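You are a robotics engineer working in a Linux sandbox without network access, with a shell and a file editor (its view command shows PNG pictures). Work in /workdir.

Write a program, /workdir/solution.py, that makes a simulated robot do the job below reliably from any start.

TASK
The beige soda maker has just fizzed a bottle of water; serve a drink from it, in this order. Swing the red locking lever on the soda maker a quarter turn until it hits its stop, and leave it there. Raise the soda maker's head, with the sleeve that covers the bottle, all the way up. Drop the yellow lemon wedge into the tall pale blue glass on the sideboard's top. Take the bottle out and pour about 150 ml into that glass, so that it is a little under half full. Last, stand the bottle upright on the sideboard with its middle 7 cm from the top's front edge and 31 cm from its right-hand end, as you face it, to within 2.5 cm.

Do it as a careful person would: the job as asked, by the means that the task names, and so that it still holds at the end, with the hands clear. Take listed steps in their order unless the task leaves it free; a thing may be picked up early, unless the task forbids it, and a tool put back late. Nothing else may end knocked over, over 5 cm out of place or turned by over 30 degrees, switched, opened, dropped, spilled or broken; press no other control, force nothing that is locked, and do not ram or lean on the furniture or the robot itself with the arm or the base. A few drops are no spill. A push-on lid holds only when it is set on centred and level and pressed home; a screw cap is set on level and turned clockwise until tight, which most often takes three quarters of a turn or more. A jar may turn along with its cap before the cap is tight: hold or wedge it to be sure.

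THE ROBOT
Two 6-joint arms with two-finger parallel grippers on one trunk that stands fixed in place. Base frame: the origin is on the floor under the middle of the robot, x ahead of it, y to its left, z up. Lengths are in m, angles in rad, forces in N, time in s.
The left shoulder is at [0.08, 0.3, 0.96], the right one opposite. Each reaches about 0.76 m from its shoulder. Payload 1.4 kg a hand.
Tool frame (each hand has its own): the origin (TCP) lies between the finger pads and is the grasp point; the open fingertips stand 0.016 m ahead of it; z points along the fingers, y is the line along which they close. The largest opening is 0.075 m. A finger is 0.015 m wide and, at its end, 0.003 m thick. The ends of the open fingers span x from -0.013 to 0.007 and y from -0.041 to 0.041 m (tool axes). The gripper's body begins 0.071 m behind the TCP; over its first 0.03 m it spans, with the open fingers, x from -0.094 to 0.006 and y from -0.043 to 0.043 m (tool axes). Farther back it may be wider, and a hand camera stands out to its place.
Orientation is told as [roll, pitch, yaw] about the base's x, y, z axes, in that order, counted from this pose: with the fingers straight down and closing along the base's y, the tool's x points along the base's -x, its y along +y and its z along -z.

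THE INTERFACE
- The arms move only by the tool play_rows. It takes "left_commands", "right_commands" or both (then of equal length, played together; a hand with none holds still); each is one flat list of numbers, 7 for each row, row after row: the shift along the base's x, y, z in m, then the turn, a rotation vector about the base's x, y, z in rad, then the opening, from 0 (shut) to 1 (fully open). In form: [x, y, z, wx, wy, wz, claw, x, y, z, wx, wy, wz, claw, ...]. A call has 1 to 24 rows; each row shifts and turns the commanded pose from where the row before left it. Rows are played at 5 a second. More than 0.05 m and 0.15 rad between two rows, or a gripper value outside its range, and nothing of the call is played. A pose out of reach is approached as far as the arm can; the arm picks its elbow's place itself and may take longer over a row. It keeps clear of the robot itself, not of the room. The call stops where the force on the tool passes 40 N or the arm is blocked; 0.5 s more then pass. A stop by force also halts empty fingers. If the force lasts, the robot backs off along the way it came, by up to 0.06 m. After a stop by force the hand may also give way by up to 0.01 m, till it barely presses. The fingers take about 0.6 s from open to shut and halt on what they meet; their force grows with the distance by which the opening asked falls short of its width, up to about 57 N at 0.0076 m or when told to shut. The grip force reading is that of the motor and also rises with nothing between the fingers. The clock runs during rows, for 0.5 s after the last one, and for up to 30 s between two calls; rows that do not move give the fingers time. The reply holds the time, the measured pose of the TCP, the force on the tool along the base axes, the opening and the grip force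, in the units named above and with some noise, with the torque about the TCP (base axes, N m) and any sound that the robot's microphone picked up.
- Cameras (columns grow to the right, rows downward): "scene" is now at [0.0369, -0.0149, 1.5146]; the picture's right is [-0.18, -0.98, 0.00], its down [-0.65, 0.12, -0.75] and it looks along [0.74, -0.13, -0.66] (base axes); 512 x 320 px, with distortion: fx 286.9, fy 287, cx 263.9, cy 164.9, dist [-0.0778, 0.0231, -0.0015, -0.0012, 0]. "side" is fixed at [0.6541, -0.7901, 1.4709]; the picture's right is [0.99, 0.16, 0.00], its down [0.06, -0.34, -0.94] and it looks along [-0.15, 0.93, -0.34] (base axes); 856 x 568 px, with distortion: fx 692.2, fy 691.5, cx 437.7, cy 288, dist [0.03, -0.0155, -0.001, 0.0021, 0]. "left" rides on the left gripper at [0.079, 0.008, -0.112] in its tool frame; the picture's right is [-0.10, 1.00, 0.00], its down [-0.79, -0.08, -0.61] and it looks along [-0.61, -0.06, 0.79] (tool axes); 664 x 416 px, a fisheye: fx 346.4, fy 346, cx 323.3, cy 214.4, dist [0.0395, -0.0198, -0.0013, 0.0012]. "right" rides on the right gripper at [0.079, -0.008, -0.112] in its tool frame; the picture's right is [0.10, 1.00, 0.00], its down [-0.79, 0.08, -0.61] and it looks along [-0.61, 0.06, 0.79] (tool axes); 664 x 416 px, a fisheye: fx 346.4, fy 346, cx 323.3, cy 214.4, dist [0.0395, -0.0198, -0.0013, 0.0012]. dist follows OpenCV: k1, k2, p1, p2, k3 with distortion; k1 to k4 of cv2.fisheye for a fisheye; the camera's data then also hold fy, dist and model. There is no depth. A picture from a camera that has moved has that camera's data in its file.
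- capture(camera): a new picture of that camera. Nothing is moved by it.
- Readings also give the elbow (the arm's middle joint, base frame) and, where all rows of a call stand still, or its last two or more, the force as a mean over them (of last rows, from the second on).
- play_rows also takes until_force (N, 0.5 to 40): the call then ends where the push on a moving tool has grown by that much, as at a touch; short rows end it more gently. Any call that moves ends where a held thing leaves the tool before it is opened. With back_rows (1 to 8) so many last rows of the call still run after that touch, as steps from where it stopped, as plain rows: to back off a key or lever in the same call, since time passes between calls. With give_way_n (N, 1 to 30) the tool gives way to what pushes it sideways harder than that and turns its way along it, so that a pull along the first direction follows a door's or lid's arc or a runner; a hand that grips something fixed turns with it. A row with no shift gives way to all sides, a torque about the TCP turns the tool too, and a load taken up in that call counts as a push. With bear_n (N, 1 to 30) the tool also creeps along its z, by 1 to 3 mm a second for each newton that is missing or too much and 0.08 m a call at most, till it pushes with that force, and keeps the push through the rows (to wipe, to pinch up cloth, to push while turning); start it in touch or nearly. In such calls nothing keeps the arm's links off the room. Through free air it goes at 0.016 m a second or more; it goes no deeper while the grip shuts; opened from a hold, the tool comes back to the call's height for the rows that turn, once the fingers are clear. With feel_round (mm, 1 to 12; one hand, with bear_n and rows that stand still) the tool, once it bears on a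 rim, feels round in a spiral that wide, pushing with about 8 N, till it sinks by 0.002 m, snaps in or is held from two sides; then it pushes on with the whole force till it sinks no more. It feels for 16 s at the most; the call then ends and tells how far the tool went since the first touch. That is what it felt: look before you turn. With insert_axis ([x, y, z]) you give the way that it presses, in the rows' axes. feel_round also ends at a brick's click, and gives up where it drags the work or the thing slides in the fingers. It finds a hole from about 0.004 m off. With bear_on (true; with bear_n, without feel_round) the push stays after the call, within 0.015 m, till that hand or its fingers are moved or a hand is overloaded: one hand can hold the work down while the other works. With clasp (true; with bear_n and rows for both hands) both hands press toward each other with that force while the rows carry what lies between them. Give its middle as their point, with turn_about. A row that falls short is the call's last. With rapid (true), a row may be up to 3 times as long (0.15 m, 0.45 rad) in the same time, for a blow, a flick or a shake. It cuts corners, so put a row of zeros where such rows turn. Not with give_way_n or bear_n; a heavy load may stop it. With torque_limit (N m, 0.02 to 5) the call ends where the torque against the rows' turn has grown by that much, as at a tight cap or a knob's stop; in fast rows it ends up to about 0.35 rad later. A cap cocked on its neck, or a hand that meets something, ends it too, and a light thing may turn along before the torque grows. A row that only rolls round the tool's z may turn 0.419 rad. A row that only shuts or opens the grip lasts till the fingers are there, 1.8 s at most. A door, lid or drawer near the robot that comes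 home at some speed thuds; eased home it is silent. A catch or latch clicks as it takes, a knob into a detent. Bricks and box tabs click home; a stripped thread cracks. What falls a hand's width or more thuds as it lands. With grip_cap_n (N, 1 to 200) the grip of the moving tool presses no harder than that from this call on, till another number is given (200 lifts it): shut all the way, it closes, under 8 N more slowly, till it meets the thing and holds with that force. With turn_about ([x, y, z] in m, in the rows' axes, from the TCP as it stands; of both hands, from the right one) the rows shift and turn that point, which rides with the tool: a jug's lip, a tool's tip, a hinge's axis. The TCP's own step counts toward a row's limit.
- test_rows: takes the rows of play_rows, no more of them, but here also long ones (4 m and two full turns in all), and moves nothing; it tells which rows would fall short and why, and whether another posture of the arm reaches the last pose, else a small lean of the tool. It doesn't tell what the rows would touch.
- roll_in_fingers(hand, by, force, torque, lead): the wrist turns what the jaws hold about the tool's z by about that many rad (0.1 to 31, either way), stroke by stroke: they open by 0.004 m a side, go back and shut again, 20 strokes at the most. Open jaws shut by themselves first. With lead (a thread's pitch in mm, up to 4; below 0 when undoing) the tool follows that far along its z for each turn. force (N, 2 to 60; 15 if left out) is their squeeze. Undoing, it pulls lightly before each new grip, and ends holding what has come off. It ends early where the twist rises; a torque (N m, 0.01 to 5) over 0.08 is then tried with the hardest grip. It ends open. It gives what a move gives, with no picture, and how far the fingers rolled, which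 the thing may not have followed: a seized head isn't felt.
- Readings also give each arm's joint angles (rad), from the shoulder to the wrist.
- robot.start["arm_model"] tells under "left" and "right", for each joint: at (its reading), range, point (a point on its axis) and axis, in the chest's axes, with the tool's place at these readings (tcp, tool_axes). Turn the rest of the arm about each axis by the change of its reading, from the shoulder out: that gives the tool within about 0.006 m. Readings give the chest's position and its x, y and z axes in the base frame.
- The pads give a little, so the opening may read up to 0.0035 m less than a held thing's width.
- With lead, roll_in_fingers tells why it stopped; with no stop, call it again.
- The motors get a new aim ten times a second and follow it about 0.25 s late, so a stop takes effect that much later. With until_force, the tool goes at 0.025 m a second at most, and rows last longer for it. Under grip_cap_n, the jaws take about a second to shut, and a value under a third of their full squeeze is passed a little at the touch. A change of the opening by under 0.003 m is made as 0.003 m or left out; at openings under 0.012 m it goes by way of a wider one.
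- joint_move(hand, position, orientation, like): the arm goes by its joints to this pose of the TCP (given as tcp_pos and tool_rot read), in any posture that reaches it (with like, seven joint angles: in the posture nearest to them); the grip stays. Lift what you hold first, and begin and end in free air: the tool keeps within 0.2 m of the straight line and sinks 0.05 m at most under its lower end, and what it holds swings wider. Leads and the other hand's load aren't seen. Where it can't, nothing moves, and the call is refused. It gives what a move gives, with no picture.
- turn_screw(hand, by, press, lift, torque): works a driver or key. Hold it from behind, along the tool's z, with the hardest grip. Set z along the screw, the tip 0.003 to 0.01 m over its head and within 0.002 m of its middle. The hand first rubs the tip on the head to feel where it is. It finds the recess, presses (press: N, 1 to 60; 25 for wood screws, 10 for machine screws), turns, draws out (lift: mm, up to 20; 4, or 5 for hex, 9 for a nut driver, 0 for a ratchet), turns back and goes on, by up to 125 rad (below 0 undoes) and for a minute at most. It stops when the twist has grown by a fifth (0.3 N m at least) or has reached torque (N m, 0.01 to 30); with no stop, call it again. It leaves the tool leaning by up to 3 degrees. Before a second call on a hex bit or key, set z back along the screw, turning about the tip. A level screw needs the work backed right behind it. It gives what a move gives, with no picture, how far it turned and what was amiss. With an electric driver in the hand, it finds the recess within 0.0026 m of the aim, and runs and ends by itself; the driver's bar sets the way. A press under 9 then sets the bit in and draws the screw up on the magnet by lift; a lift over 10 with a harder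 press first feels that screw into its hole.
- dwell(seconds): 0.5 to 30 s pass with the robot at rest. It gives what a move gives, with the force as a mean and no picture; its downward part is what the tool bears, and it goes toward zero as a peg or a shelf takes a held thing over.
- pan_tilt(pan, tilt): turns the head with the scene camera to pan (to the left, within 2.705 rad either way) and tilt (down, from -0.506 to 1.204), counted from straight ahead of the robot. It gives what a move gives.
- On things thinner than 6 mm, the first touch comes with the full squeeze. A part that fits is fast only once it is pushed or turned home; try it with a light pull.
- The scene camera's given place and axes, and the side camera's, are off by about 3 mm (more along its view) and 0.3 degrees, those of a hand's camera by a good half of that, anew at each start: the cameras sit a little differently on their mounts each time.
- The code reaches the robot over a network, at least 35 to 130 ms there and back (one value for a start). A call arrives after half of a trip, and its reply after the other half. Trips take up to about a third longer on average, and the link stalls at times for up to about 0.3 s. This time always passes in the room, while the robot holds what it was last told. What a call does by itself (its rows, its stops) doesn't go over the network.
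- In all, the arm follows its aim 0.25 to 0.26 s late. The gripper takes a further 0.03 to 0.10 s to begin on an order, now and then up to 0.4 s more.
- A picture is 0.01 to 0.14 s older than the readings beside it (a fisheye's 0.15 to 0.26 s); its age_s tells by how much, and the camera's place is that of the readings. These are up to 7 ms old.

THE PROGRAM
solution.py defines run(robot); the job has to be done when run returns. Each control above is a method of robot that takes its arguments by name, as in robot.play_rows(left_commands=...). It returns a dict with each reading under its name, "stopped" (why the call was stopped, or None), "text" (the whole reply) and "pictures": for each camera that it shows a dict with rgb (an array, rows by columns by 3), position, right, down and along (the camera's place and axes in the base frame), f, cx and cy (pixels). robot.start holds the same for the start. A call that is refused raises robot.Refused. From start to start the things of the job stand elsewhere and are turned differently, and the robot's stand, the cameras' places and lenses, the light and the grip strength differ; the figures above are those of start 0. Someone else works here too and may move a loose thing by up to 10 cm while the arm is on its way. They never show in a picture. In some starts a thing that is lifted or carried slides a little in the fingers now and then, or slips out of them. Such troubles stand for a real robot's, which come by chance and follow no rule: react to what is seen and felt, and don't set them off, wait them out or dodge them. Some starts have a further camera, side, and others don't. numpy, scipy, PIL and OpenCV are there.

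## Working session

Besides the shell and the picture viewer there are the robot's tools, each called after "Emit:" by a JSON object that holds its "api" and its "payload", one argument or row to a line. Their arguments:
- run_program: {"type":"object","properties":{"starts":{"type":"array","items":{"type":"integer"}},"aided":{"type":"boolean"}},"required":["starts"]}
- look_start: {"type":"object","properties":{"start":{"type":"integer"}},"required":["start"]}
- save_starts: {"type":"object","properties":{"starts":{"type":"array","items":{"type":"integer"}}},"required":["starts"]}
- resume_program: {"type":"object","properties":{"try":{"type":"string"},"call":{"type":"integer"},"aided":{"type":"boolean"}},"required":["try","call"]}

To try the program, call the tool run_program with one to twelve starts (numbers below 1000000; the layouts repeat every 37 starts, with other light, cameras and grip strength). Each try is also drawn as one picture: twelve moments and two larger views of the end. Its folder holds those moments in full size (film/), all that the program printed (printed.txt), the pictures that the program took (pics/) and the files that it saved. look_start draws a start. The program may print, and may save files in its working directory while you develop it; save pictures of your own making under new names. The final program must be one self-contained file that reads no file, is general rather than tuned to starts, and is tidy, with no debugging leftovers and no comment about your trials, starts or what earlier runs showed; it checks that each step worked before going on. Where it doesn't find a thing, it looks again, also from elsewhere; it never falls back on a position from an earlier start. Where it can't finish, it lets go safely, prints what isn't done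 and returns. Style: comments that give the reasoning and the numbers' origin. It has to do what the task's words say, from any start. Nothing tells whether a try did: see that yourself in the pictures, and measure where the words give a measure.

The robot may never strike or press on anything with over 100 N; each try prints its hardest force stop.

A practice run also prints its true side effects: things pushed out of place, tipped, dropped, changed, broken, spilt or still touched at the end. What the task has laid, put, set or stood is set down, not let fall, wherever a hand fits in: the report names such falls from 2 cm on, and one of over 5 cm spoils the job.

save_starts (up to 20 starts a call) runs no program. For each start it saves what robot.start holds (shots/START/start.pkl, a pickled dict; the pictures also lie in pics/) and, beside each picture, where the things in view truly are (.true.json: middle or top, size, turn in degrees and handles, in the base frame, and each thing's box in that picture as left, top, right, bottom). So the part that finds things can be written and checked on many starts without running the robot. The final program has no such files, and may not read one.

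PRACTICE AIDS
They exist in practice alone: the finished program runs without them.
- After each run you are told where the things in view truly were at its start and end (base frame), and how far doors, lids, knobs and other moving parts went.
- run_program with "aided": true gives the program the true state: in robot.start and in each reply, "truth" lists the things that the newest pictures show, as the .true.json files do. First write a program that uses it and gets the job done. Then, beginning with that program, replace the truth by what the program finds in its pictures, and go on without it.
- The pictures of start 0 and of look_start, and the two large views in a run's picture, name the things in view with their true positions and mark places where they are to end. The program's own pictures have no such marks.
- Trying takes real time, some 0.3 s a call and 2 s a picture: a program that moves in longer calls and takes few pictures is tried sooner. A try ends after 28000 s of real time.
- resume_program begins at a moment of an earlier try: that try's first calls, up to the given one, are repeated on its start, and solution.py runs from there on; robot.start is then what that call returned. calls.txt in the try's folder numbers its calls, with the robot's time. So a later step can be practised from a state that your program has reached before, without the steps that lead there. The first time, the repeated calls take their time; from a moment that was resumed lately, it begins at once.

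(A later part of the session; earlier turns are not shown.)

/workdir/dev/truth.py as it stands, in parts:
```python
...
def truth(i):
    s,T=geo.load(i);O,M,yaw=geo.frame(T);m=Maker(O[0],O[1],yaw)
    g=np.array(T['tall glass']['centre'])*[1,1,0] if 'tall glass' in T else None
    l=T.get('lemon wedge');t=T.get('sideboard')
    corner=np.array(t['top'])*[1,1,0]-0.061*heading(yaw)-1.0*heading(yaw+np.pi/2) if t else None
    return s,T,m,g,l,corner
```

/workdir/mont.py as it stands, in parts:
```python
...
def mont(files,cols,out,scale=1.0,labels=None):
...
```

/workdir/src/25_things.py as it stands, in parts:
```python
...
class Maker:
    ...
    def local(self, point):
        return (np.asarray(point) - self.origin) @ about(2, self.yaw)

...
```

```bash
cd /workdir && cat src/30_arm.py src/40_finding.py
```

```text
# ---------------------------------------------------------------- one arm

# The joints act like springs with dry friction. Both were measured against the robot's readings.
STIFFNESS = np.array([80.0, 80.0, 80.0, 16.0, 10.0, 10.0])       # N m per rad
FRICTION = np.array([3.0, 12.5, 7.0, 6.5, 4.5, 4.5]) / 1000      # rad by which a joint stops short
STILL = [0.0] * 6


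class Arm:
    """Moves one hand. Poses are true ones: the motors' readings, put right by what the camera found."""

    def __init__(self, robot, readings, side):
        self.robot, self.readings, self.side = robot, readings, side
        self.error = np.zeros(6)                         # from the stance as read to the true one
        self.opening = min(1.0, self.gap() / FULL_GAP)
        self.load = np.zeros((0, 4))                     # balls that fill what the hand carries
        self.push_at = np.zeros(3)                       # where the push acts, in the tool frame
        self.start_afresh()

    def start_afresh(self):
        self.told = self.read()                          # the pose that the robot last was told
        self.goal = self.told                            # the pose that it is meant to read
        self.lead = (np.zeros(3), np.eye(3))             # what trim() found it has to be told on top
        self.slack = np.zeros(6)                         # the way each joint last went, -1 to 1
        self.push = np.zeros(3)                          # the force that the hand is meant to exert

    def value(self, name):
        return self.readings[f"{self.side}_{name}"]

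    def gap(self):
        return float(self.value("finger_gap"))

    def read(self):
        R = Rotation.from_euler("xyz", self.value("tool_rot")).as_matrix() @ FINGERS_DOWN
        return np.array(self.value("tcp_pos"), float), R

    def true(self, pose):
        return poses_of(self.side, stance_of(self.side, [pose]) + self.error)[0]

    def pose(self):
        return self.true(self.read())

    def as_read(self, poses):
        return poses_of(self.side, stance_of(self.side, poses) - self.error)

    def joints(self):
        return joints_for(self.side, [self.read()])[0][0]

    def balls(self, gap=None):
        return np.vstack([hand_balls(self.side, self.gap() if gap is None else gap), self.load])

    def rate(self, poses, blocks, balls):
        """Least spare reach and least clearance over these poses."""
        spare = joints_for(self.side, self.as_read(poses))[1].min()
        return spare, clearance(self.side, joints_for(self.side, poses)[0], balls, blocks).min()

    def rows_for(self, q):
        """Rows that bring the joints to q, against their friction and with the push."""
        P, R, _ = links_at(self.side, q + np.vstack([np.zeros(6), 1e-4 * np.eye(6)]))
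        spot = P + R @ self.push_at
        torque = (spot[1:] - spot[0]) @ self.push / 1e-4
        q = q + FRICTION * self.slack + torque / STIFFNESS
        (p,), (R,), _ = links_at(self.side, q)
        rows = []
        for p, R in between(self.told, (p + self.lead[0], self.lead[1] @ R), 0.048, 0.145):
            rows.append([*(p - self.told[0]), *turn_of(R @ self.told[1].T)])
            self.told = (p, R)
        return rows

    def rows_through(self, poses, speed, push=None):
        """Rows through the poses at that speed (m/s), while the push changes to the one given."""
        step, angle = speed / 5, min(0.13, speed * 1.2)
        fine = along([self.goal] + self.as_read(poses), min(step / 5, 0.002), angle / 5)
        # Near full stretch the true hand strays from its readings unless the elbow goes slowly.
        bend = np.maximum(joints_for(self.side, fine)[0][:, 2] - FOREARM_KINK, 0.25)
        cost = np.cumsum([0] + [max(np.linalg.norm(b[0] - a[0]) / step, np.linalg.norm(turn_of(b[1] @ a[1].T)) / angle,
                                    elbow / 0.11) for a, b, elbow in zip(fine, fine[1:], np.abs(np.diff(np.log(bend))))])
        push = self.push if push is None else np.asarray(push, float)
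        count = max(1, int(np.ceil(max(cost[-1], np.linalg.norm(push - self.push) / 4))))  # 4 N fill a row
        picks = [np.abs(cost - c).argmin() for c in np.linspace(0, cost[-1], count + 1)[:-1]] + [-1]
        Q, rows = joints_for(self.side, [fine[k] for k in picks])[0], []
        for before, q, self.push in zip(Q, Q[1:], np.linspace(self.push, push, count + 1)[1:]):
            self.slack = np.clip(self.slack + (q - before) / 0.0015, -1, 1)
            rows += self.rows_for(q)
        self.goal = fine[-1]
        return rows

    def play(self, rows, **options):
        """Play rows of (shift, turn); False if they were cut short."""
        for first in range(0, len(rows), 24):
            flat = [float(v) for row in rows[first:first + 24] for v in (*row, self.opening)]
            reply = self.robot.play_rows(**{f"{self.side}_commands": flat}, **options)
            self.readings.update(reply)
            if reply["stopped"] or any("out of reach" in name for name in reply):
                self.start_afresh()
                return False
        return True

    def follow(self, poses, speed=0.12, rest=0, push=None, **options):
        return self.play(self.rows_through(poses, speed, push) + [STILL] * rest, **options)

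    def hop(self):
        """Go to the pose last worked out by a joint move, which a sagging load can't stop as it stops rows."""
        p, R = self.told
        angles = Rotation.from_matrix(R @ FINGERS_DOWN).as_euler("xyz")
        self.readings.update(self.robot.joint_move(hand=self.side, position=p.tolist(), orientation=angles.tolist(),
                                                   like=list(self.value("joint angles"))))
        return not self.readings["stopped"]

    def carry(self, poses, push=None):
        """Go through the poses with a load, in hops so short that it neither sloshes nor swings wide."""
        for pose in along([self.true(self.goal)] + poses, 0.075, 0.4)[1:]:
            self.rows_through([pose], 0.1, push)
            if not self.hop():
                raise Trouble(f"the {self.side} hand was stopped with its load")

    def miss(self):
        """Shift and turn from where the hand reads to where it is meant to."""
        p, R = self.read()
        return self.goal[0] - p, turn_of(self.goal[1] @ R.T)

    def trim(self, within=0.0015, times=3):
        """In free air, make up what the hand still misses its goal by."""
        for _ in range(times):
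            d, w = self.miss()
            if np.linalg.norm(d) < within and np.linalg.norm(w) < 12 * within:
                return
            q, now = joints_for(self.side, [self.goal, self.read()])[0]
            self.slack = np.where(np.abs(q - now) > 0.002, np.sign(q - now), self.slack)
            share = min(0.85, 0.02 / np.linalg.norm(d))
            self.lead = (self.lead[0] + share * d, turn(share * w) @ self.lead[1])
            rows = self.rows_for(q)
            self.hop() if self.push.any() else self.play(rows)

    def set_gap(self, gap, **options):
        self.opening = float(np.clip(gap / FULL_GAP, 0, 1))
        self.play([STILL] * 3, **options)

    def way_to(self, pose, blocks, wanted=0.03):
        """Poses of a clear way from here to that pose, or None."""
        (start, goal), balls = joints_for(self.side, [self.true(self.goal), pose])[0], self.balls()
        if joints_for(self.side, self.as_read([pose]))[1][0] < 0.001:
            return None
        way = find_way(start, goal, lambda Q: clearance(self.side, Q, balls, blocks), wanted)
        if way is None:
            return None
        Q = np.concatenate([joint_line(a, b, 0.02)[1:] for a, b in zip(way, way[1:])])
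        return list(zip(*links_at(self.side, Q)[:2]))[:-1] + [pose]

    def travel(self, pose, blocks, speed=0.15, rest=2):
        way = self.way_to(pose, blocks) or self.way_to(pose, blocks, 0.015)
        if way is None:
            raise Trouble(f"the {self.side} hand has no clear way")
        if not self.follow(way, speed, rest):
            raise Trouble(f"the {self.side} hand was stopped on its way")

    def look(self):
        """A picture from this hand, with its own fingers masked. The hand has to be at rest."""
        reply = self.robot.capture(camera=self.side)
        self.readings.update(reply)
        view, (p, R) = View(reply["pictures"][self.side]), self.read()
        body = rounded_box((-0.094, 0.008), (-0.043, 0.043), (-0.16, -0.066))
        for solid in (finger_points(self.gap(), 1), finger_points(self.gap(), -1), body):
            view.hidden |= view.cover(p + solid @ R.T, 6)
        true_p, true_R = self.pose()
        view.correct(true_p + true_R @ R.T @ (view.eye - p) - view.eye, true_R @ R.T)
        return view

    def learn(self, view, x):
        """Take over that the camera of this view was off by the shift x[:3] and the turn x[3:6]."""
        (p, R), twist = self.pose(), turn(x[3:6])
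        found = (view.eye + x[:3] + twist @ (p - view.eye), twist @ R)
        self.error = np.subtract(*stance_of(self.side, [found, self.read()]))
        view.correct(x[:3], twist)


# ---------------------------------------------------------------- finding things with the head's camera

def edge_match(view, solids):
    """How well the solids' outline lies on the picture's edges as it stands (0 to 1)."""
    line = Outline(view, solids, 4.0)
    if len(line.pixels) < 8:
        return 0.0
    kinds = np.round(np.arctan2(line.normals[:, 1], line.normals[:, 0]) * 12 / np.pi).astype(int) % 12
    u, v = np.round(line.pixels).astype(int).T
    return float(view.edges()[kinds, v, u].mean())


def find_maker(view):
    """The maker, or None. Its red flag tells about where it is; the outline tells how it is turned."""
    red = (view.tones[..., 2] < -0.4) & (view.tones[..., 1] > 1.2)
    guesses = []
    for blob in view.blobs(red, 10)[:5]:
        flag = view.on_level(blob.mean(0), PIVOT[2])
        if np.hypot(*flag[:2]) < 1.2 and view.ray(blob.mean(0))[2] < 0:
            for yaw in np.arctan2(flag[1], flag[0]) + deg(np.arange(-80, 81, 8)):
                x = np.r_[(flag - about(2, yaw) @ (PIVOT + FLAG.mean(0)))[:2], yaw]
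                guesses.append((edge_match(view, Maker(*x).solids()), x))
    fits = [settle(view, lambda x: as_seen(Maker(*x[:3]).solids(), view.eye, x[3:]), np.r_[x, np.zeros(6)],
                   np.r_[x, np.zeros(6)], np.r_[0.02, 0.02, 0.15, HEAD_CAMERA_ERROR])
            for _, x in sorted(guesses, key=lambda guess: -guess[0])[:3]]
    best = max(fits, key=lambda fit: fit.score, default=None)
    return best


HEAD_CAMERA_ERROR = np.repeat([0.003, deg(0.3)], 3)  # as the robot's description gives it


def flat_map(view, maker, a, b):
    """The tones on the top's plane over a grid in the maker's frame, and which of them can be seen."""
    pixels = view.pixel(maker.place(np.stack(np.broadcast_arrays(a[:, None], b, TOP), -1)))
    return view.sample(pixels), view.shows(pixels)


def find_top(view, maker):
    """The top's front right corner and the way it faces, or None."""
    def first_end(wood, seen):
        """Going along the first axis, where the wood ends in most columns."""
        both = seen[:-4] & seen[4:]
        drop = ((wood[:-4] > 0.5) & (wood[4:] < 0.5) & both).sum(1) / (both.sum(1) + 15)
        return int(np.argmax(drop)) + 2, drop.max()

    def wood_in(a, b, frame):
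        tones, seen = flat_map(view, frame, a, b)
        return np.abs(tones[..., 1] - colour) < 0.55, seen

    tones, seen = flat_map(view, maker, np.arange(-0.17, -0.08, 0.01), np.arange(-0.15, 0.35, 0.01))
    colour = np.median(tones[seen][:, 1])
    a, b, best = np.arange(-0.1, -0.5, -0.003), np.arange(-0.08, -0.7, -0.003), None
    for turned in deg(np.arange(-8, 9, 2)):
        frame = Maker(*maker.origin[:2], maker.yaw + turned)
        front, share = first_end(*wood_in(a, np.arange(-0.2, 0.6, 0.005), frame))
        if best is None or share > best[0]:
            best = (share, frame, a[front])
    share, frame, front = best
    wood, seen = wood_in(front + np.arange(0.03, 0.47, 0.004), b, frame)
    end, end_share = first_end(wood.T, seen.T)
    guess = np.r_[frame.place([front + 0.012, b[end], 0])[:2], frame.yaw]

    def shape(x):
        # Only the front edge and the right end count, so the slab is drawn on far to the back and left.
        slab = rounded_box((0, 2), (0, 4), (TOP - SLAB, TOP))
        return {**moved({"slab": slab}, np.r_[x[:2], 0], x[2])}
    fit = settle(view, shape, guess, guess, np.array([0.015, 0.015, 0.03]))
    return fit, share, end_share, guess
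```

```bash
cd /workdir && cat dev/exp_common.py dev/e1.py dev/rec.py dev/truth.py dev/t_scene.py dev/lev5.py dev/lev4.py dev/lev.py dev/show.py mont.py; ls runs
```

```text
import sys;sys.path[:0]=['/workdir','/workdir/dev']
from rec import Rec
from geo import frame
def setup(robot):
    global rec,arms,maker,rd
    rec=Rec(robot);rd=dict(robot.start);arms={s:Arm(rec,rd,s) for s in SIDE}
    st=rec.restored()
    if st:
        for k in SIDE:
            a=arms[k];a.__dict__.update(st[k])
            if 'lead' not in st[k]: a.lead=(a.told[0]-a.goal[0],a.told[1]@a.goal[1].T)
            if 'shift' in st[k]:
                p,R=a.read();a.error=np.subtract(*stance_of(k,[(p+a.shift,a.twist@R),(p,R)]));del a.shift,a.twist
        rec.say('restored')
    rec.snap=lambda:{k:{n:v for n,v in arms[k].__dict__.items() if n not in('robot','readings')} for k in SIDE}
    cap('scene')
    T=rec.T;c=T['soda maker catch'];h=T['soda maker head'];d=np.array(c['pivot'][:2])-h['handles'][0][:2]
    yaw=np.arctan2(d[1],d[0])-np.arctan2(-0.058,0.114)
    if abs(wrap(4*yaw+np.pi)%np.pi)<0.04 or abs(wrap(4*yaw+np.pi)%np.pi)>np.pi-0.04: yaw=deg(45*round(np.degrees(yaw)/45))
    o=np.array(c['pivot'])-about(2,yaw)@PIVOT
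    maker=Maker(o[0],o[1],yaw);maker.lever=deg(c['now']);maker.lift=0.135-h['now']
def cap(c,tag=None):
    if tag is not None: rec.tag=tag
    r=rec.capture(camera=c);rd.update(r);return r
def state(a,tag=''):
    p,R=a.read();T=rec.T
    rec.say(tag,a.side,'at',maker.local(a.pose()[0]),'err',((p-a.goal[0])*1000).round(1),np.degrees(turn_of(R@a.goal[1].T)).round(1),'lead',(a.lead[0]*1000).round(0),'F',a.value('force'),'gap',a.gap(),a.value('grasp_force'),'| lever',T['soda maker catch']['now'],'head',T['soda maker head']['now'])
def fix(a,tag='',bottle=True):
    rec.tag=tag;v=a.look();D=maker.solids(bottle=bottle)
    f=seek(v,lambda x:as_seen(D,v.eye,x),np.zeros(6),np.r_[[0.008]*3,[0.05]*3],44)
    if f.score>0.55: a.learn(v,f.x)
    rec.say('fix',tag,round(f.score,2),len(f.hits),'err',errs(a))
def world(bottle=True):
    g=rec.T['tall glass']['centre']
    B=maker.body_blocks()+maker.head_blocks()+maker.lever_blocks()+[post(g,0.036,TOP,0.99),block(maker.place([0.04,0.6,0]),maker.yaw,0.25,1.0,0,TOP),block(maker.place([0.17,0.67,0]),maker.yaw,0.2,0.5,0,1.25)]
    return B+(bottle_blocks(maker.place([0,0,BASE_TOP])) if bottle else [])

def st(a,tag): cap('scene',tag);state(a,tag)
def fix_head(a,tag='',bottle=True):
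    rec.tag=tag;v=a.look();best=None
    for lift in np.arange(0,0.136,0.015):
        f=seek(v,lambda x:as_seen(maker.solids(lift=x[6],bottle=bottle),v.eye,x),np.r_[np.zeros(6),lift],np.r_[[0.005]*3,[0.03]*3,0.008],24,scales=(1.0,),rolls=(0.0,),tries=1)
        if best is None or f.score>best.score: best=f
    rec.say('fixhead',tag,round(best.score,2),'lift',best.x[6].round(4),'true',round(0.135-rec.T['soda maker head']['now'],4))
    if best.score>0.5: a.learn(v,best.x);maker.lift=best.x[6]
def errs(a): return (a.error*[57.3,1000,1000,57.3,57.3,57.3]).round(1),((a.pose()[0]-a.read()[0])*1000).round(1)
def bot(tag):
    b=rec.T['soda bottle'];rec.say(tag,'bottle',b['centre'],'tilt',b['tilt'],b['foot_top_z'],rec.T['tall glass']['centre'])
def ring(r,z): return lathe((r,z),(r,z+0.0003))
def gfix(a,g,tag,spread=(0.004,0.02),reach=20):
    rec.tag=tag;v=a.look()
    G={'clear glass':g+lathe((0.0317,TOP),(0.036,0.99)),'clear rim':g+ring(0.036,0.99),'clear in':g+ring(0.0337,0.99)}
    f=seek(v,lambda x:as_seen(G,v.eye,x),np.zeros(6),np.repeat(spread,3),reach,**({} if reach>20 else dict(scales=(1,),rolls=(0,),tries=1)))
    if f.score>0.55: a.learn(v,f.x)
    rec.say('gfix',tag,round(f.score,2),len(f.hits),errs(a));bot(tag)
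def run(robot):
    setup(robot);a=arms['right']
    p,R=a.true(a.goal);back=-unit(R[:,2]*[1,1,0]);a.follow([(p+0.005*back,R)],0.03,1);a.trim(0.001)
    a.set_gap(0,grip_cap_n=200);cap('right','shut');state(a,'shut');bot('shut')
    p,R=a.pose();a.goal=a.read();a.push_at=R.T@(-0.14*UP);mouth=R.T@(maker.place([0,0,1.104])-p);rec.say('mouth',mouth)
    rows=a.rows_through([(p,R)],0.03,4.0*UP)+a.rows_through([(p+0.035*back,R)],0.04,4.8*UP)+a.rows_through([(p+0.12*back+0.035*UP,R)],0.08,5.5*UP)
    a.play(rows)
    g=np.array(rec.T['tall glass']['centre']);g[2]=0
    yaw=bearing('right',g);out=heading(yaw+np.pi/2);axis=np.cross(UP,out);R0=aim(yaw+deg(25),deg(8))
    def at(th,short,high):
        R=turn(deg(th)*axis)@R0;return g-short*out+(0.99+high)*UP-R@mouth,R
    p1=at(0,0.07,0.17);p1=(p1[0]-0.08*heading(yaw),p1[1])
    way=[(p+0.12*back+0.07*UP,R),p1,at(30,0.05,0.15),at(55,0.03,0.11),at(72,0.018,0.07)]
    rec.say(joints_for('right',a.as_read(way))[1])
    a.carry(way);gfix(a,g,'r72',(0.01,0.05),60)
    a.carry([at(79,0.014,0.05)]);gfix(a,g,'r79')
    for th in (83,86,88,89.5,90.5):
        a.carry([at(th,0.013,0.045)]);gfix(a,g,f'r{th}')
    for k in range(3):
        rd.update(rec.dwell(seconds=0.5));gfix(a,g,f'h{k}')
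        if k==1: cap('side')
    a.carry([at(78,0.013,0.05)],4.2*UP);gfix(a,g,'b78');rd.update(rec.dwell(seconds=0.5));gfix(a,g,'b78');cap('side');cap('scene')
    goal=np.array([0.52,0.07,0]);Rg=aim(bearing('right',goal),deg(8))
    def over(h): return goal+(TOP+0.23+h)*UP-Rg@mouth,Rg
    a.carry([at(55,0.03,0.11),at(30,0.05,0.15),p1,(over(0.05)[0]-0.06*heading(deg(20)),Rg),over(0.04)]);fix(a,'over',False);state(a,'over');bot('over');cap('scene');cap('side')
    a.carry([over(0.02)]);fix(a,'low',False);state(a,'low');bot('low')
    a.follow([over(-0.002)],0.03,0,push=4.2*UP) if 0 else None
    a.play(a.rows_through([over(-0.002)],0.04)+a.rows_through([over(-0.002)],0.04,1.5*UP)+a.rows_through([over(-0.002)],0.04,-0.5*UP));fix(a,'down',False);state(a,'down');bot('down')
    a.set_gap(0.075);cap('right','open');state(a,'open');bot('open')
    p,R=a.pose();a.follow([(p-0.1*unit(R[:,2]*[1,1,0])+0.02*UP,R)],0.1,1,push=0*UP);cap('right','off');bot('off');cap('scene');cap('side')
# development only: logs calls and keeps pictures with the truth
import pickle,time,sys,glob,os
import numpy as np
np.set_printoptions(precision=4,suppress=True,linewidth=200)
def key(r): return (round(r.get('time_s',0),1),tuple(r['left_tcp_pos']),tuple(r['right_tcp_pos']))
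class Rec:
    def __init__(s,robot):
        s._r=robot;s.t0=time.time();s.start=robot.start;s.Refused=robot.Refused;s.n=0;s.calls=0;s.f=open('log.txt','w');s.last=dict(robot.start);s.tag=''
        s.T={};s.take(robot.start.get('truth',[]));s.raw=open('raw.txt','w');s.snap=None;s.states=open('states.pkl','wb')
    def take(s,L):
        for t in L:
            if t.get('centre',[0,0,0])[2]<1.45: s.T[t['name']]=t
    def say(s,*a): print(f"[{s.calls} {s.last.get('time_s',0):.0f}s w{time.time()-s.t0:.0f}]",*a,file=s.f,flush=True)
    def restored(s):
        if 'left_tcp_pos' not in s.start: return None
        k=key(s.start);out=None
        for f in sorted(glob.glob('/workdir/runs/*/states.pkl')):
            with open(f,'rb') as h:
                try:
                    while 1:
                        kk,st=pickle.load(h)
                        if -0.1<k[0]-kk[0]<1.5 and np.abs(np.array(kk[1:])-k[1:]).max()<0.0012: out=st
                except Exception: pass
        return out
    def __getattr__(s,name):
        f=getattr(s._r,name)
        def call(**kw):
            r=f(**kw);s.calls+=1;s.last.update(r)
            s.take(r.get('truth',[]))
            if s.snap and 'left_tcp_pos' in r: pickle.dump((key(r),s.snap()),s.states);s.states.flush()
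            print(s.calls,name,{k:(len(v)//7 if k.endswith('commands') else v) for k,v in kw.items()},r['text'].replace('\n',' | '),file=s.raw,flush=True)
            extra=[l for l in r['text'].split('\n') if not l.startswith(('left_','right_','chest','head','time_s','left joints','right joints','stops so far','taken'))]
            if extra and name!='test_rows': s.say('   !!',extra)
            if name=='capture':
                c=kw['camera'];s.n+=1
                pickle.dump({'cam':r['pictures'][c],'read':{k:v for k,v in s.last.items() if k not in('pictures','truth')},'T':dict(s.T),'name':c,'tag':s.tag,'call':s.calls},open(f'cap{s.n:02d}_{c}_{s.tag}.pkl','wb'))
            return r
        return call
import sys;sys.path[:0]=['/workdir','/workdir/dev']
from offs import *
import geo
from mont import mont
np.set_printoptions(precision=3,suppress=True,linewidth=220)
def truth(i):
    s,T=geo.load(i);O,M,yaw=geo.frame(T);m=Maker(O[0],O[1],yaw)
    g=np.array(T['tall glass']['centre'])*[1,1,0] if 'tall glass' in T else None
    l=T.get('lemon wedge');t=T.get('sideboard')
    corner=np.array(t['top'])*[1,1,0]-0.061*heading(yaw)-1.0*heading(yaw+np.pi/2) if t else None
    return s,T,m,g,l,corner
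from truth import *
import time
def scene_view(s):
    v=View(s['pictures']['scene'])
    for k in SIDE:
        a=Arm(None,dict(s),k);P,R,links=links_at(k,a.joints());B=a.balls()
        C=np.vstack([np.c_[P[0]+B[:,:3]@R[0].T,B[:,3]],np.c_[links[0],LINK_RADII]])
        for *c,r in C:
            cv2.circle(v.hidden,tuple(int(x) for x in v.pixel(c)),int((r+0.015)*v.f/max((c-v.eye)@v.axes[2],0.1)),1,-1)
    return v
if __name__=='__main__':
  for i in range(40):
    s,T,m,g,l,c=truth(i);v=scene_view(s);t=time.time();f=find_maker(v);t1=time.time()-t
    M=Maker(*f.x[:3]);f2,sh,sh2,g0=find_top(v,M)
    E=lambda x:c is not None and ((np.r_[x[:2],0]-c)@about(2,m.yaw)*1000)[:2].round(0)
    print(i,round(f.score,2),len(f.hits),(m.local(M.origin)[:2]*1000).round(0),round(np.degrees(M.yaw-m.yaw),1),round(t1,1),'| top',round(sh,2),round(sh2,2),E(g0),round(f2.score,2),E(f2.x),round(np.degrees(f2.x[2]-m.yaw),1))
from lev4 import *
from scipy.ndimage import gaussian_filter1d as gf
M,M2=pickle.load(open('/tmp/M.pkl','rb'))
def score(m,ref=None):
    L=m[:,:,0]
    if ref is not None: L=L-ref[:,:,0]
    L=gf(L,1.5,axis=1,mode='wrap');S=gf(L,1.6,axis=0)
    def sh(k): return S[np.clip(np.arange(len(H))+k,0,len(H)-1)]
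    near=np.abs(psi)<deg(55);far=np.abs(psi)>deg(115)
    step=np.clip(sh(-7)-S,-0.04,0.04);line=np.clip(np.minimum(sh(-7),sh(7))-S,-0.03,0.03)
    return step[:,near].mean(1),line[:,near].mean(1),line[:,far].mean(1)
def peaks(s):
    k=[i for i in range(1,len(s)-1) if s[i]>=s[max(i-8,0):i+9].max() and H[i]<0.945];k.sort(key=lambda i:-s[i]);return ' '.join(f'{H[i]:.4f}:{s[i]*1000:3.0f}' for i in k[:2])
for D in(M,M2):
    for n in D:
        a,b,c=score(D[n][0]);c2=np.max([np.roll(c,k) for k in(2,4,6)],0)
        print(n,'step',peaks(a),'| line',peaks(b),'| far',peaks(c),'| all',peaks(a+b+c2))
from lev import *
H=np.arange(0.862,0.975,0.0005);psi=np.radians(np.arange(-180,180,3))
def maps(run,ns,x0):
  M={}
  for n in ns:
    c=load(run,n);a=arm_of(c);v=a.look();g=np.array(c['T']['tall glass']['centre'])*[1,1,0]
    G={'clear glass':g+lathe((0.0317,TOP),(0.036,0.99)),'clear rim':g+ring(0.036,0.99),'clear in':g+ring(0.0337,0.99)}
    if x0 is None or len(M)==0:
        f=seek(v,lambda x:as_seen(G,v.eye,x),np.zeros(6) if x0 is None else x0,np.r_[[0.015]*3,[0.05]*3],70,tries=5);x0=f.x
    f=seek(v,lambda x:as_seen(G,v.eye,x),x0,np.r_[[0.003]*3,[0.015]*3],14,scales=(1,),rolls=(0,),tries=2);x0=f.x
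    a.learn(v,f.x)
    d=v.eye-g;b=np.arctan2(d[1],d[0]);r=np.interp(H,[0.864,0.99],[0.0287,0.0335])
    P=g+np.stack([r[:,None]*np.cos(b+psi),r[:,None]*np.sin(b+psi),H[:,None]+0*psi],-1)
    M[n]=v.sample(v.pixel(P));print(n,c['tag'],c['read']['time_s'],round(f.score,2),f.x,v.eye-g)
    q=v.pixel(g+0.925*UP).astype(int);M[n]=(M[n],v.rgb[max(q[1]-80,0):q[1]+80,q[0]-110:q[0]+110,::-1][::-1,::-1])
  return M
if __name__=='__main__':
    M=maps('034',(5,6,7,8,9,10,11,13,14,15),None);M2=maps('032',(7,8,9,12,13,14,15,18),np.r_[0.0105,-0.0005,-0.009,-0.054,0.054,-0.013])
    pickle.dump((M,M2),open('/tmp/M.pkl','wb'))
    ns=list(M)[2:]
    top=np.hstack([np.clip(128+(M[n][0][::-1,:,0]-np.median(M[n][0][:,:,0]))*600,0,255) for n in ns])
    top=cv2.cvtColor(cv2.resize(top.astype(np.uint8),(1760,400)),cv2.COLOR_GRAY2BGR)
    ims=[np.clip((cv2.resize(M[n][1],(440,320),interpolation=cv2.INTER_CUBIC)-110.)*2.5+128,0,255).astype(np.uint8) for n in ns]
    cv2.imwrite('/workdir/v/a.png',np.vstack([top,np.hstack(ims[:4]),np.hstack(ims[4:])]))
import sys;sys.path[:0]=['/workdir','/workdir/dev']
from offs import *
from mont import mont
np.set_printoptions(precision=4,suppress=True,linewidth=200)
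def load(run,n): return pickle.load(open(glob.glob(f'/workdir/runs/{run}*/cap{n:02d}*')[0],'rb'))
def ring(r,z): return lathe((r,z),(r,z+0.0003))
def draw(v,solids,im,col=(0,255,0)):
    L=Outline(v,solids,3.0)
    for u in L.pixels: cv2.circle(im,tuple(int(x) for x in (u*3+1)),1,col,-1)
if __name__=='__main__':
  ims=[]
  for n in (2,3,5,7,9,13,15):
    c=load('032',n);a=arm_of(c);m=maker_of(c['T']);v=a.look();g=np.array(c['T']['tall glass']['centre'])*[1,1,0]
    D=m.solids(bottle=False);
    def shape(x):
        G={'clear glass':g+lathe((x[7],TOP),(x[6],0.99)),'clear rim':g+ring(x[6],0.99),'clear in':g+ring(x[8],0.99)}
        return as_seen({**D,**G},v.eye,x)
    f=seek(v,shape,np.r_[np.zeros(6),0.036,0.03,0.033],np.r_[[0.015]*3,[0.05]*3,0.001,0.003,0.001],70)
    print(n,round(f.score,2),f.x,[round(f.part(k),2) for k in('clear glass','clear rim','clear in','column')])
    im=cv2.resize(v.rgb[:,:,::-1],None,fx=3,fy=3,interpolation=cv2.INTER_CUBIC);draw(v,shape(f.x),im)
    ims.append(im[::-1,::-1][200:950,0:900].copy())
  mont(ims[1:],3,'/workdir/v/a.png',0.6)
import sys,glob,pickle
sys.path[:0]=['/workdir','/workdir/dev']
from mont import *
from geo import *
def show(files,cols=3,scale=0.8,out='/workdir/v/a.png'):
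    ims=[];L=[]
    for f in files:
        c=pickle.load(open(f,'rb'));im=c['cam']['rgb'][:,:,::-1].copy()
        if c['name'] in('left','right'): im=im[::-1,::-1].copy()
        if im.shape[1]!=664: im=cv2.resize(im,(664,int(664*im.shape[0]/im.shape[1])))
        ims.append(im);L.append(f.split('/')[-1][3:-4])
    mont(ims,cols,out,scale,L)
if __name__=='__main__':
    d=glob.glob(f'/workdir/runs/{sys.argv[1]}*')[0];fs=sorted(glob.glob(d+'/cap*.pkl'))
    if len(sys.argv)>2 and sys.argv[2]!='all': fs=[f for f in fs if int(f.split('/')[-1][3:].split('_')[0]) in eval(sys.argv[2]+',')] 
    show(fs,int(sys.argv[3]) if len(sys.argv)>3 else 3,float(sys.argv[4]) if len(sys.argv)>4 else 0.8)
import sys,cv2,numpy as np
def mont(files,cols,out,scale=1.0,labels=None):
    ims=[cv2.imread(f) if isinstance(f,str) else f for f in files]
    ims=[cv2.resize(i,None,fx=scale,fy=scale,interpolation=cv2.INTER_AREA if scale<1 else cv2.INTER_CUBIC) for i in ims]
    h=max(i.shape[0] for i in ims);w=max(i.shape[1] for i in ims)
    rows=(len(ims)+cols-1)//cols
    M=np.zeros((rows*h,cols*w,3),np.uint8)
    for k,i in enumerate(ims):
        y,x=k//cols*h,k%cols*w
        M[y:y+i.shape[0],x:x+i.shape[1]]=i
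        if labels: cv2.putText(M,str(labels[k]),(x+4,y+18),0,0.6,(0,255,0),2)
    cv2.imwrite(out,M)
003_start0
004_start0
005_start23
006_start23
007_start23
008_start23
009_start23
010_start23
011_start23
012_start23
013_start23
014_start0
014_start23
015_start23
016_start23
017_start23
018_start23
019_start23
020_start23
021_start23
022_start23
023_start23
024_start23
025_start23
026_start23
027_start23
028_start23
029_start23
030_start23
031_start23
032_start23
033_start23
034_start23
```

```bash
cd /workdir && python3 -c "
import sys;sys.path[:0]=['dev','.']
from truth import *
ims=[truth(i)[0]['pictures']['scene']['rgb'][:,:,::-1].copy() for i in (0,2,10,11,20,26,23,14,13)]
mont(ims,3,'v/a.png',1.2,[0,2,10,11,20,26,23,14,13])
for i in range(37):
    s,T,m,g,l,c=truth(i)
    print(i,'M',m.origin[:2],round(np.degrees(m.yaw)),'G',None if g is None else m.local(g)[:2],'L',None if l is None else m.local(l['centre'])[:2],None if l is None else l.get('turn'),'C',None if c is None else m.local(c)[:2], list(s['pictures']))
"; cat geo.py | head -60; cat dev/offs.py
```

```text
0 M [0.656 0.122] 0 G [ 0.052 -0.199] L [-0.161  0.059] None C [-0.206 -0.362] ['scene', 'right', 'left', 'side']
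1 M [0.638 0.026] -45 G [-0.153 -0.11 ] L [-0.168  0.177] None C [-0.283 -0.31 ] ['scene', 'right', 'left', 'side']
2 M [0.656 0.14 ] 0 G [-0.113 -0.193] L [-0.128  0.233] None C None ['scene', 'right', 'left', 'side']
3 M [0.656 0.136] 0 G [-0.125 -0.231] L [-0.149  0.267] None C None ['scene', 'right', 'left', 'side']
4 M [0.656 0.023] 0 G [-0.064 -0.129] L [-0.179  0.142] None C [-0.206 -0.263] ['scene', 'right', 'left', 'side']
5 M [0.656 0.059] 0 G [-0.11  -0.164] L [-0.127  0.032] None C None ['scene', 'right', 'left', 'side']
6 M [0.656 0.081] 0 G [ 0.024 -0.182] L [-0.188  0.17 ] None C [-0.206 -0.221] ['scene', 'right', 'left', 'side']
7 M [ 0.639 -0.006] -45 G [ 0.035 -0.218] L [-0.145  0.105] None C [-0.207 -0.388] ['scene', 'right', 'left', 'side']
8 M [ 0.671 -0.006] -45 G [ 0.074 -0.142] L [-0.086  0.132] None C [-0.329 -0.311] ['scene', 'right', 'left', 'side']
9 M [0.656 0.139] 0 G [-0.035 -0.178] L [-0.166  0.241] None C [-0.206 -0.379] ['scene', 'right', 'left', 'side']
10 M [ 0.723 -0.199] -45 G [-0.172 -0.269] L [-0.197  0.19 ] None C [-0.302 -0.311] ['scene', 'right', 'left', 'side']
11 M [0.692 0.12 ] 0 G [-0.044 -0.256] L [-0.211  0.09 ] None C [-0.242 -0.31 ] ['scene', 'right', 'left', 'side']
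12 M [ 0.691 -0.025] -45 G [ 0.043 -0.179] L [-0.169  0.151] None C [-0.207 -0.361] ['scene', 'right', 'left', 'side']
13 M [0.706 0.169] 0 G [-0.17  -0.207] L [-0.174  0.175] None C [-0.206 -0.409] ['scene', 'right', 'left', 'side']
14 M [ 0.706 -0.065] 0 G [-0.037 -0.13 ] L [-0.129  0.045] None C [-0.206 -0.225] ['scene', 'right', 'left', 'side']
15 M [0.656 0.088] 0 G [ 0.007 -0.205] L [-0.12   0.101] None C None ['scene', 'right', 'left', 'side']
16 M [0.656 0.03 ] 0 G [-0.024 -0.198] L [-0.123  0.191] None C None ['scene', 'right', 'left', 'side']
17 M [ 0.656 -0.018] 0 G [ 0.018 -0.198] L [-0.132  0.179] None C [-0.206 -0.272] ['scene', 'right', 'left', 'side']
18 M [0.656 0.15 ] 0 G [-0.157 -0.268] L [-0.15   0.001] None C None ['scene', 'right', 'left', 'side']
19 M [0.656 0.119] 0 G [-0.076 -0.209] L [-0.095  0.116] None C None ['scene', 'right', 'left', 'side']
20 M [ 0.59  -0.491] -45 G [-0.028 -0.151] L [-0.085  0.133] None C [-0.314 -0.31 ] ['scene', 'right', 'left', 'side']
21 M [ 0.669 -0.004] -45 G [-0.177 -0.152] L [-0.086  0.133] None C [-0.326 -0.311] ['scene', 'right', 'left', 'side']
22 M [0.656 0.009] 0 G [-0.146 -0.101] L [-0.096  0.252] None C [-0.206 -0.249] ['scene', 'right', 'left', 'side']
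23 M [0.656 0.027] 0 G [-0.034 -0.21 ] L [-0.088  0.094] None C [-0.206 -0.267] ['scene', 'right', 'left', 'side']
24 M [0.629 0.035] -45 G [-0.075 -0.12 ] L [-0.173  0.06 ] None C [-0.27 -0.31] ['scene', 'right', 'left', 'side']
25 M [ 0.66  -0.137] -45 G [-0.146 -0.279] L [-0.202  0.167] None C [-0.314 -0.31 ] ['scene', 'right', 'left', 'side']
26 M [0.656 0.147] 0 G [ 0.067 -0.226] L [-0.117  0.196] None C None ['scene', 'right', 'left', 'side']
27 M [0.707 0.17 ] 0 G [-0.155 -0.21 ] L [-0.19   0.035] None C [-0.257 -0.31 ] ['scene', 'right', 'left', 'side']
28 M [0.656 0.1  ] 0 G [-0.025 -0.201] L [-0.093  0.043] None C None ['scene', 'right', 'left', 'side']
29 M [0.656 0.085] 0 G [-0.08 -0.2 ] L [-0.144  0.238] None C None ['scene', 'right', 'left', 'side']
30 M [ 0.656 -0.009] 0 G [-0.148 -0.185] L [-0.153  0.205] None C [-0.206 -0.231] ['scene', 'right', 'left', 'side']
31 M [0.656 0.108] 0 G [-0.178 -0.189] L [-0.156  0.038] None C [-0.206 -0.398] ['scene', 'right', 'left', 'side']
32 M [0.656 0.061] 0 G [-0.078 -0.327] L [-0.144  0.065] None C [-0.206 -0.401] ['scene', 'right', 'left', 'side']
33 M [ 0.673 -0.008] -45 G [-0.086 -0.211] L [-0.086  0.132] None C [-0.332 -0.311] ['scene', 'right', 'left', 'side']
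34 M [0.66  0.004] -45 G [-0.117 -0.192] L [-0.086  0.134] None C [-0.314 -0.31 ] ['scene', 'right', 'left', 'side']
35 M [ 0.677 -0.012] -45 G [-0.143 -0.202] L [-0.2   0.07] None C [-0.237 -0.311] ['scene', 'right', 'left', 'side']
36 M [0.656 0.171] 0 G [-0.164 -0.217] L [-0.115  0.2  ] None C [-0.206 -0.361] ['scene', 'right', 'left', 'side']
import numpy as np,cv2,pickle,json,glob
def proj(cam,P):
    P=np.atleast_2d(np.asarray(P,float))
    d=P-np.asarray(cam['position'])
    x=d@np.asarray(cam['right']);y=d@np.asarray(cam['down']);z=d@np.asarray(cam['along'])
    k=cam['dist']
    if cam['model']=='fisheye':
        r=np.hypot(x,y)+1e-12;th=np.arctan2(r,z);t2=th*th
        td=th*(1+t2*(k[0]+t2*(k[1]+t2*(k[2]+t2*k[3]))))
        u,v=x/r*td,y/r*td
    else:
        a,b=x/z,y/z;r2=a*a+b*b
        s=1+r2*(k[0]+r2*(k[1]+r2*k[4]))
        u=a*s+2*k[2]*a*b+k[3]*(r2+2*a*a);v=b*s+k[2]*(r2+2*b*b)+2*k[3]*a*b
    return np.stack([cam['f']*u+cam['cx'],cam['fy']*v+cam['cy']],-1)
def ray(cam,uv):
    uv=np.atleast_2d(np.asarray(uv,float))
    u=(uv[:,0]-cam['cx'])/cam['f'];v=(uv[:,1]-cam['cy'])/cam['fy'];k=cam['dist']
    if cam['model']=='fisheye':
        td=np.hypot(u,v)+1e-12;th=td.copy()
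        for _ in range(12):
            t2=th*th;th=td/(1+t2*(k[0]+t2*(k[1]+t2*(k[2]+t2*k[3]))))
        d=np.stack([u/td*np.sin(th),v/td*np.sin(th),np.cos(th)],-1)
    else:
        a,b=u.copy(),v.copy()
        for _ in range(20):
            r2=a*a+b*b;s=1+r2*(k[0]+r2*(k[1]+r2*k[4]))
            a,b=(u-2*k[2]*a*b-k[3]*(r2+2*a*a))/s,(v-k[2]*(r2+2*b*b)-2*k[3]*a*b)/s
        d=np.stack([a,b,np.ones_like(a)],-1)
    D=d@np.array([cam['right'],cam['down'],cam['along']])
    return D/np.linalg.norm(D,axis=1,keepdims=True)
def load(i):
    s=pickle.load(open(f'/workdir/shots/{i}/start.pkl','rb'));T={}
    for f in glob.glob(f'/workdir/shots/{i}/pics/*.true.json'):
        for t in json.load(open(f))['things']: T[t['name']]=t
    return s,T
def frame(T):
    # maker frame: origin under the bottle on the floor, a = toward the back, b = to the left
    B=np.array(T['soda bottle']['centre']);C=np.array(T['soda maker catch']['pivot'])
    d=C[:2]-B[:2];ang=np.arctan2(d[1],d[0])-np.arctan2(-0.058,0.05)
    ang=np.radians(45*round(np.degrees(ang)/45))
    R=np.array([[np.cos(ang),-np.sin(ang),0],[np.sin(ang),np.cos(ang),0],[0,0,1]])
    return np.array([B[0],B[1],0]),R,ang
def rect(cam,O,U,V,ur,vr,res):
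    us=np.arange(ur[0],ur[1],res);vs=np.arange(vr[1],vr[0],-res)
    uu,vv=np.meshgrid(us,vs)
    P=np.asarray(O)+uu[...,None]*np.asarray(U)+vv[...,None]*np.asarray(V)
    p=proj(cam,P.reshape(-1,3)).reshape(*uu.shape,2).astype(np.float32)
    return cv2.remap(cam['rgb'][:,:,::-1].copy(),p[...,0],p[...,1],cv2.INTER_CUBIC)
def grid(im,ur,vr,res,step=0.01,lab=2):
    im=im.copy();ov=im.copy()
    for k in range(int(np.ceil(ur[0]/step)),int(ur[1]/step)+1):
        x=int(round((k*step-ur[0])/res));cv2.line(ov,(x,0),(x,im.shape[0]),(0,255,0) if k%lab==0 else (0,160,160),1)
        if k%lab==0: cv2.putText(im,f'{k*step*1000:.0f}',(x+1,10),0,0.35,(0,255,255),1);cv2.putText(ov,f'{k*step*1000:.0f}',(x+1,10),0,0.35,(0,255,255),1)
    for k in range(int(np.ceil(vr[0]/step)),int(vr[1]/step)+1):
        y=int(round((vr[1]-k*step)/res));cv2.line(ov,(0,y),(im.shape[1],y),(0,255,0) if k%lab==0 else (0,160,160),1)
        if k%lab==0: cv2.putText(im,f'{k*step*1000:.0f}',(1,y-1),0,0.35,(0,255,255),1);cv2.putText(ov,f'{k*step*1000:.0f}',(1,y-1),0,0.35,(0,255,255),1)
    return cv2.addWeighted(im,0.75,ov,0.25,0)
import sys,pickle,glob;sys.path[:0]=['/workdir','/workdir/dev']
from lib import *
np.set_printoptions(precision=1,suppress=True,linewidth=200)
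def maker_of(T):
    c=T['soda maker catch'];h=T['soda maker head'];d=np.array(c['pivot'][:2])-h['handles'][0][:2]
    yaw=np.arctan2(d[1],d[0])-np.arctan2(-0.058,0.114)
    if abs(wrap(4*yaw+np.pi)%np.pi)<0.04 or abs(wrap(4*yaw+np.pi)%np.pi)>np.pi-0.04: yaw=deg(45*round(np.degrees(yaw)/45))
    o=np.array(c['pivot'])-about(2,yaw)@PIVOT
    m=Maker(o[0],o[1],yaw);m.lever=deg(c['now']);m.lift=0.135-h['now'];return m
class Fake:
    def __init__(s,c): s.c=c
    def capture(s,camera): return {'pictures':{camera:s.c['cam']}}
def arm_of(c): return Arm(Fake(c),dict(c['read']),c['name'])
if __name__=='__main__':
  out=[]
  for f in sorted(glob.glob('/workdir/runs/*/cap*_left_*.pkl')+glob.glob('/workdir/runs/*/cap*_right_*.pkl')):
    c=pickle.load(open(f,'rb'))
    if 'soda maker head' not in c['T'] or 'soda maker catch' not in c['T']: continue
    try: a=arm_of(c);m=maker_of(c['T'])
    except Exception as e: continue
    v=a.look();D=m.solids()
    fit=seek(v,lambda x:as_seen(D,v.eye,x),np.zeros(6),np.r_[[0.015]*3,[0.05]*3],70)
    if fit.score<0.56 or len(fit.hits)<200: continue
    a.learn(v,fit.x);q,qt=joints_for(a.side,[a.read(),a.pose()])[0]
    out.append((f.split('/')[-2].split('start')[1],a.side,q,a.read(),a.pose(),np.array(a.value('force')),f))
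    print(f.split('/')[-2][:3],out[-1][0],a.side[0],f.split('_')[-1][:-4].ljust(7),round(fit.score,2),'q',np.degrees(q).round(0),'d',np.degrees(qt-q),'sh',a.shift*1000,flush=True)
  pickle.dump(out,open('/tmp/offs.pkl','wb'))
```

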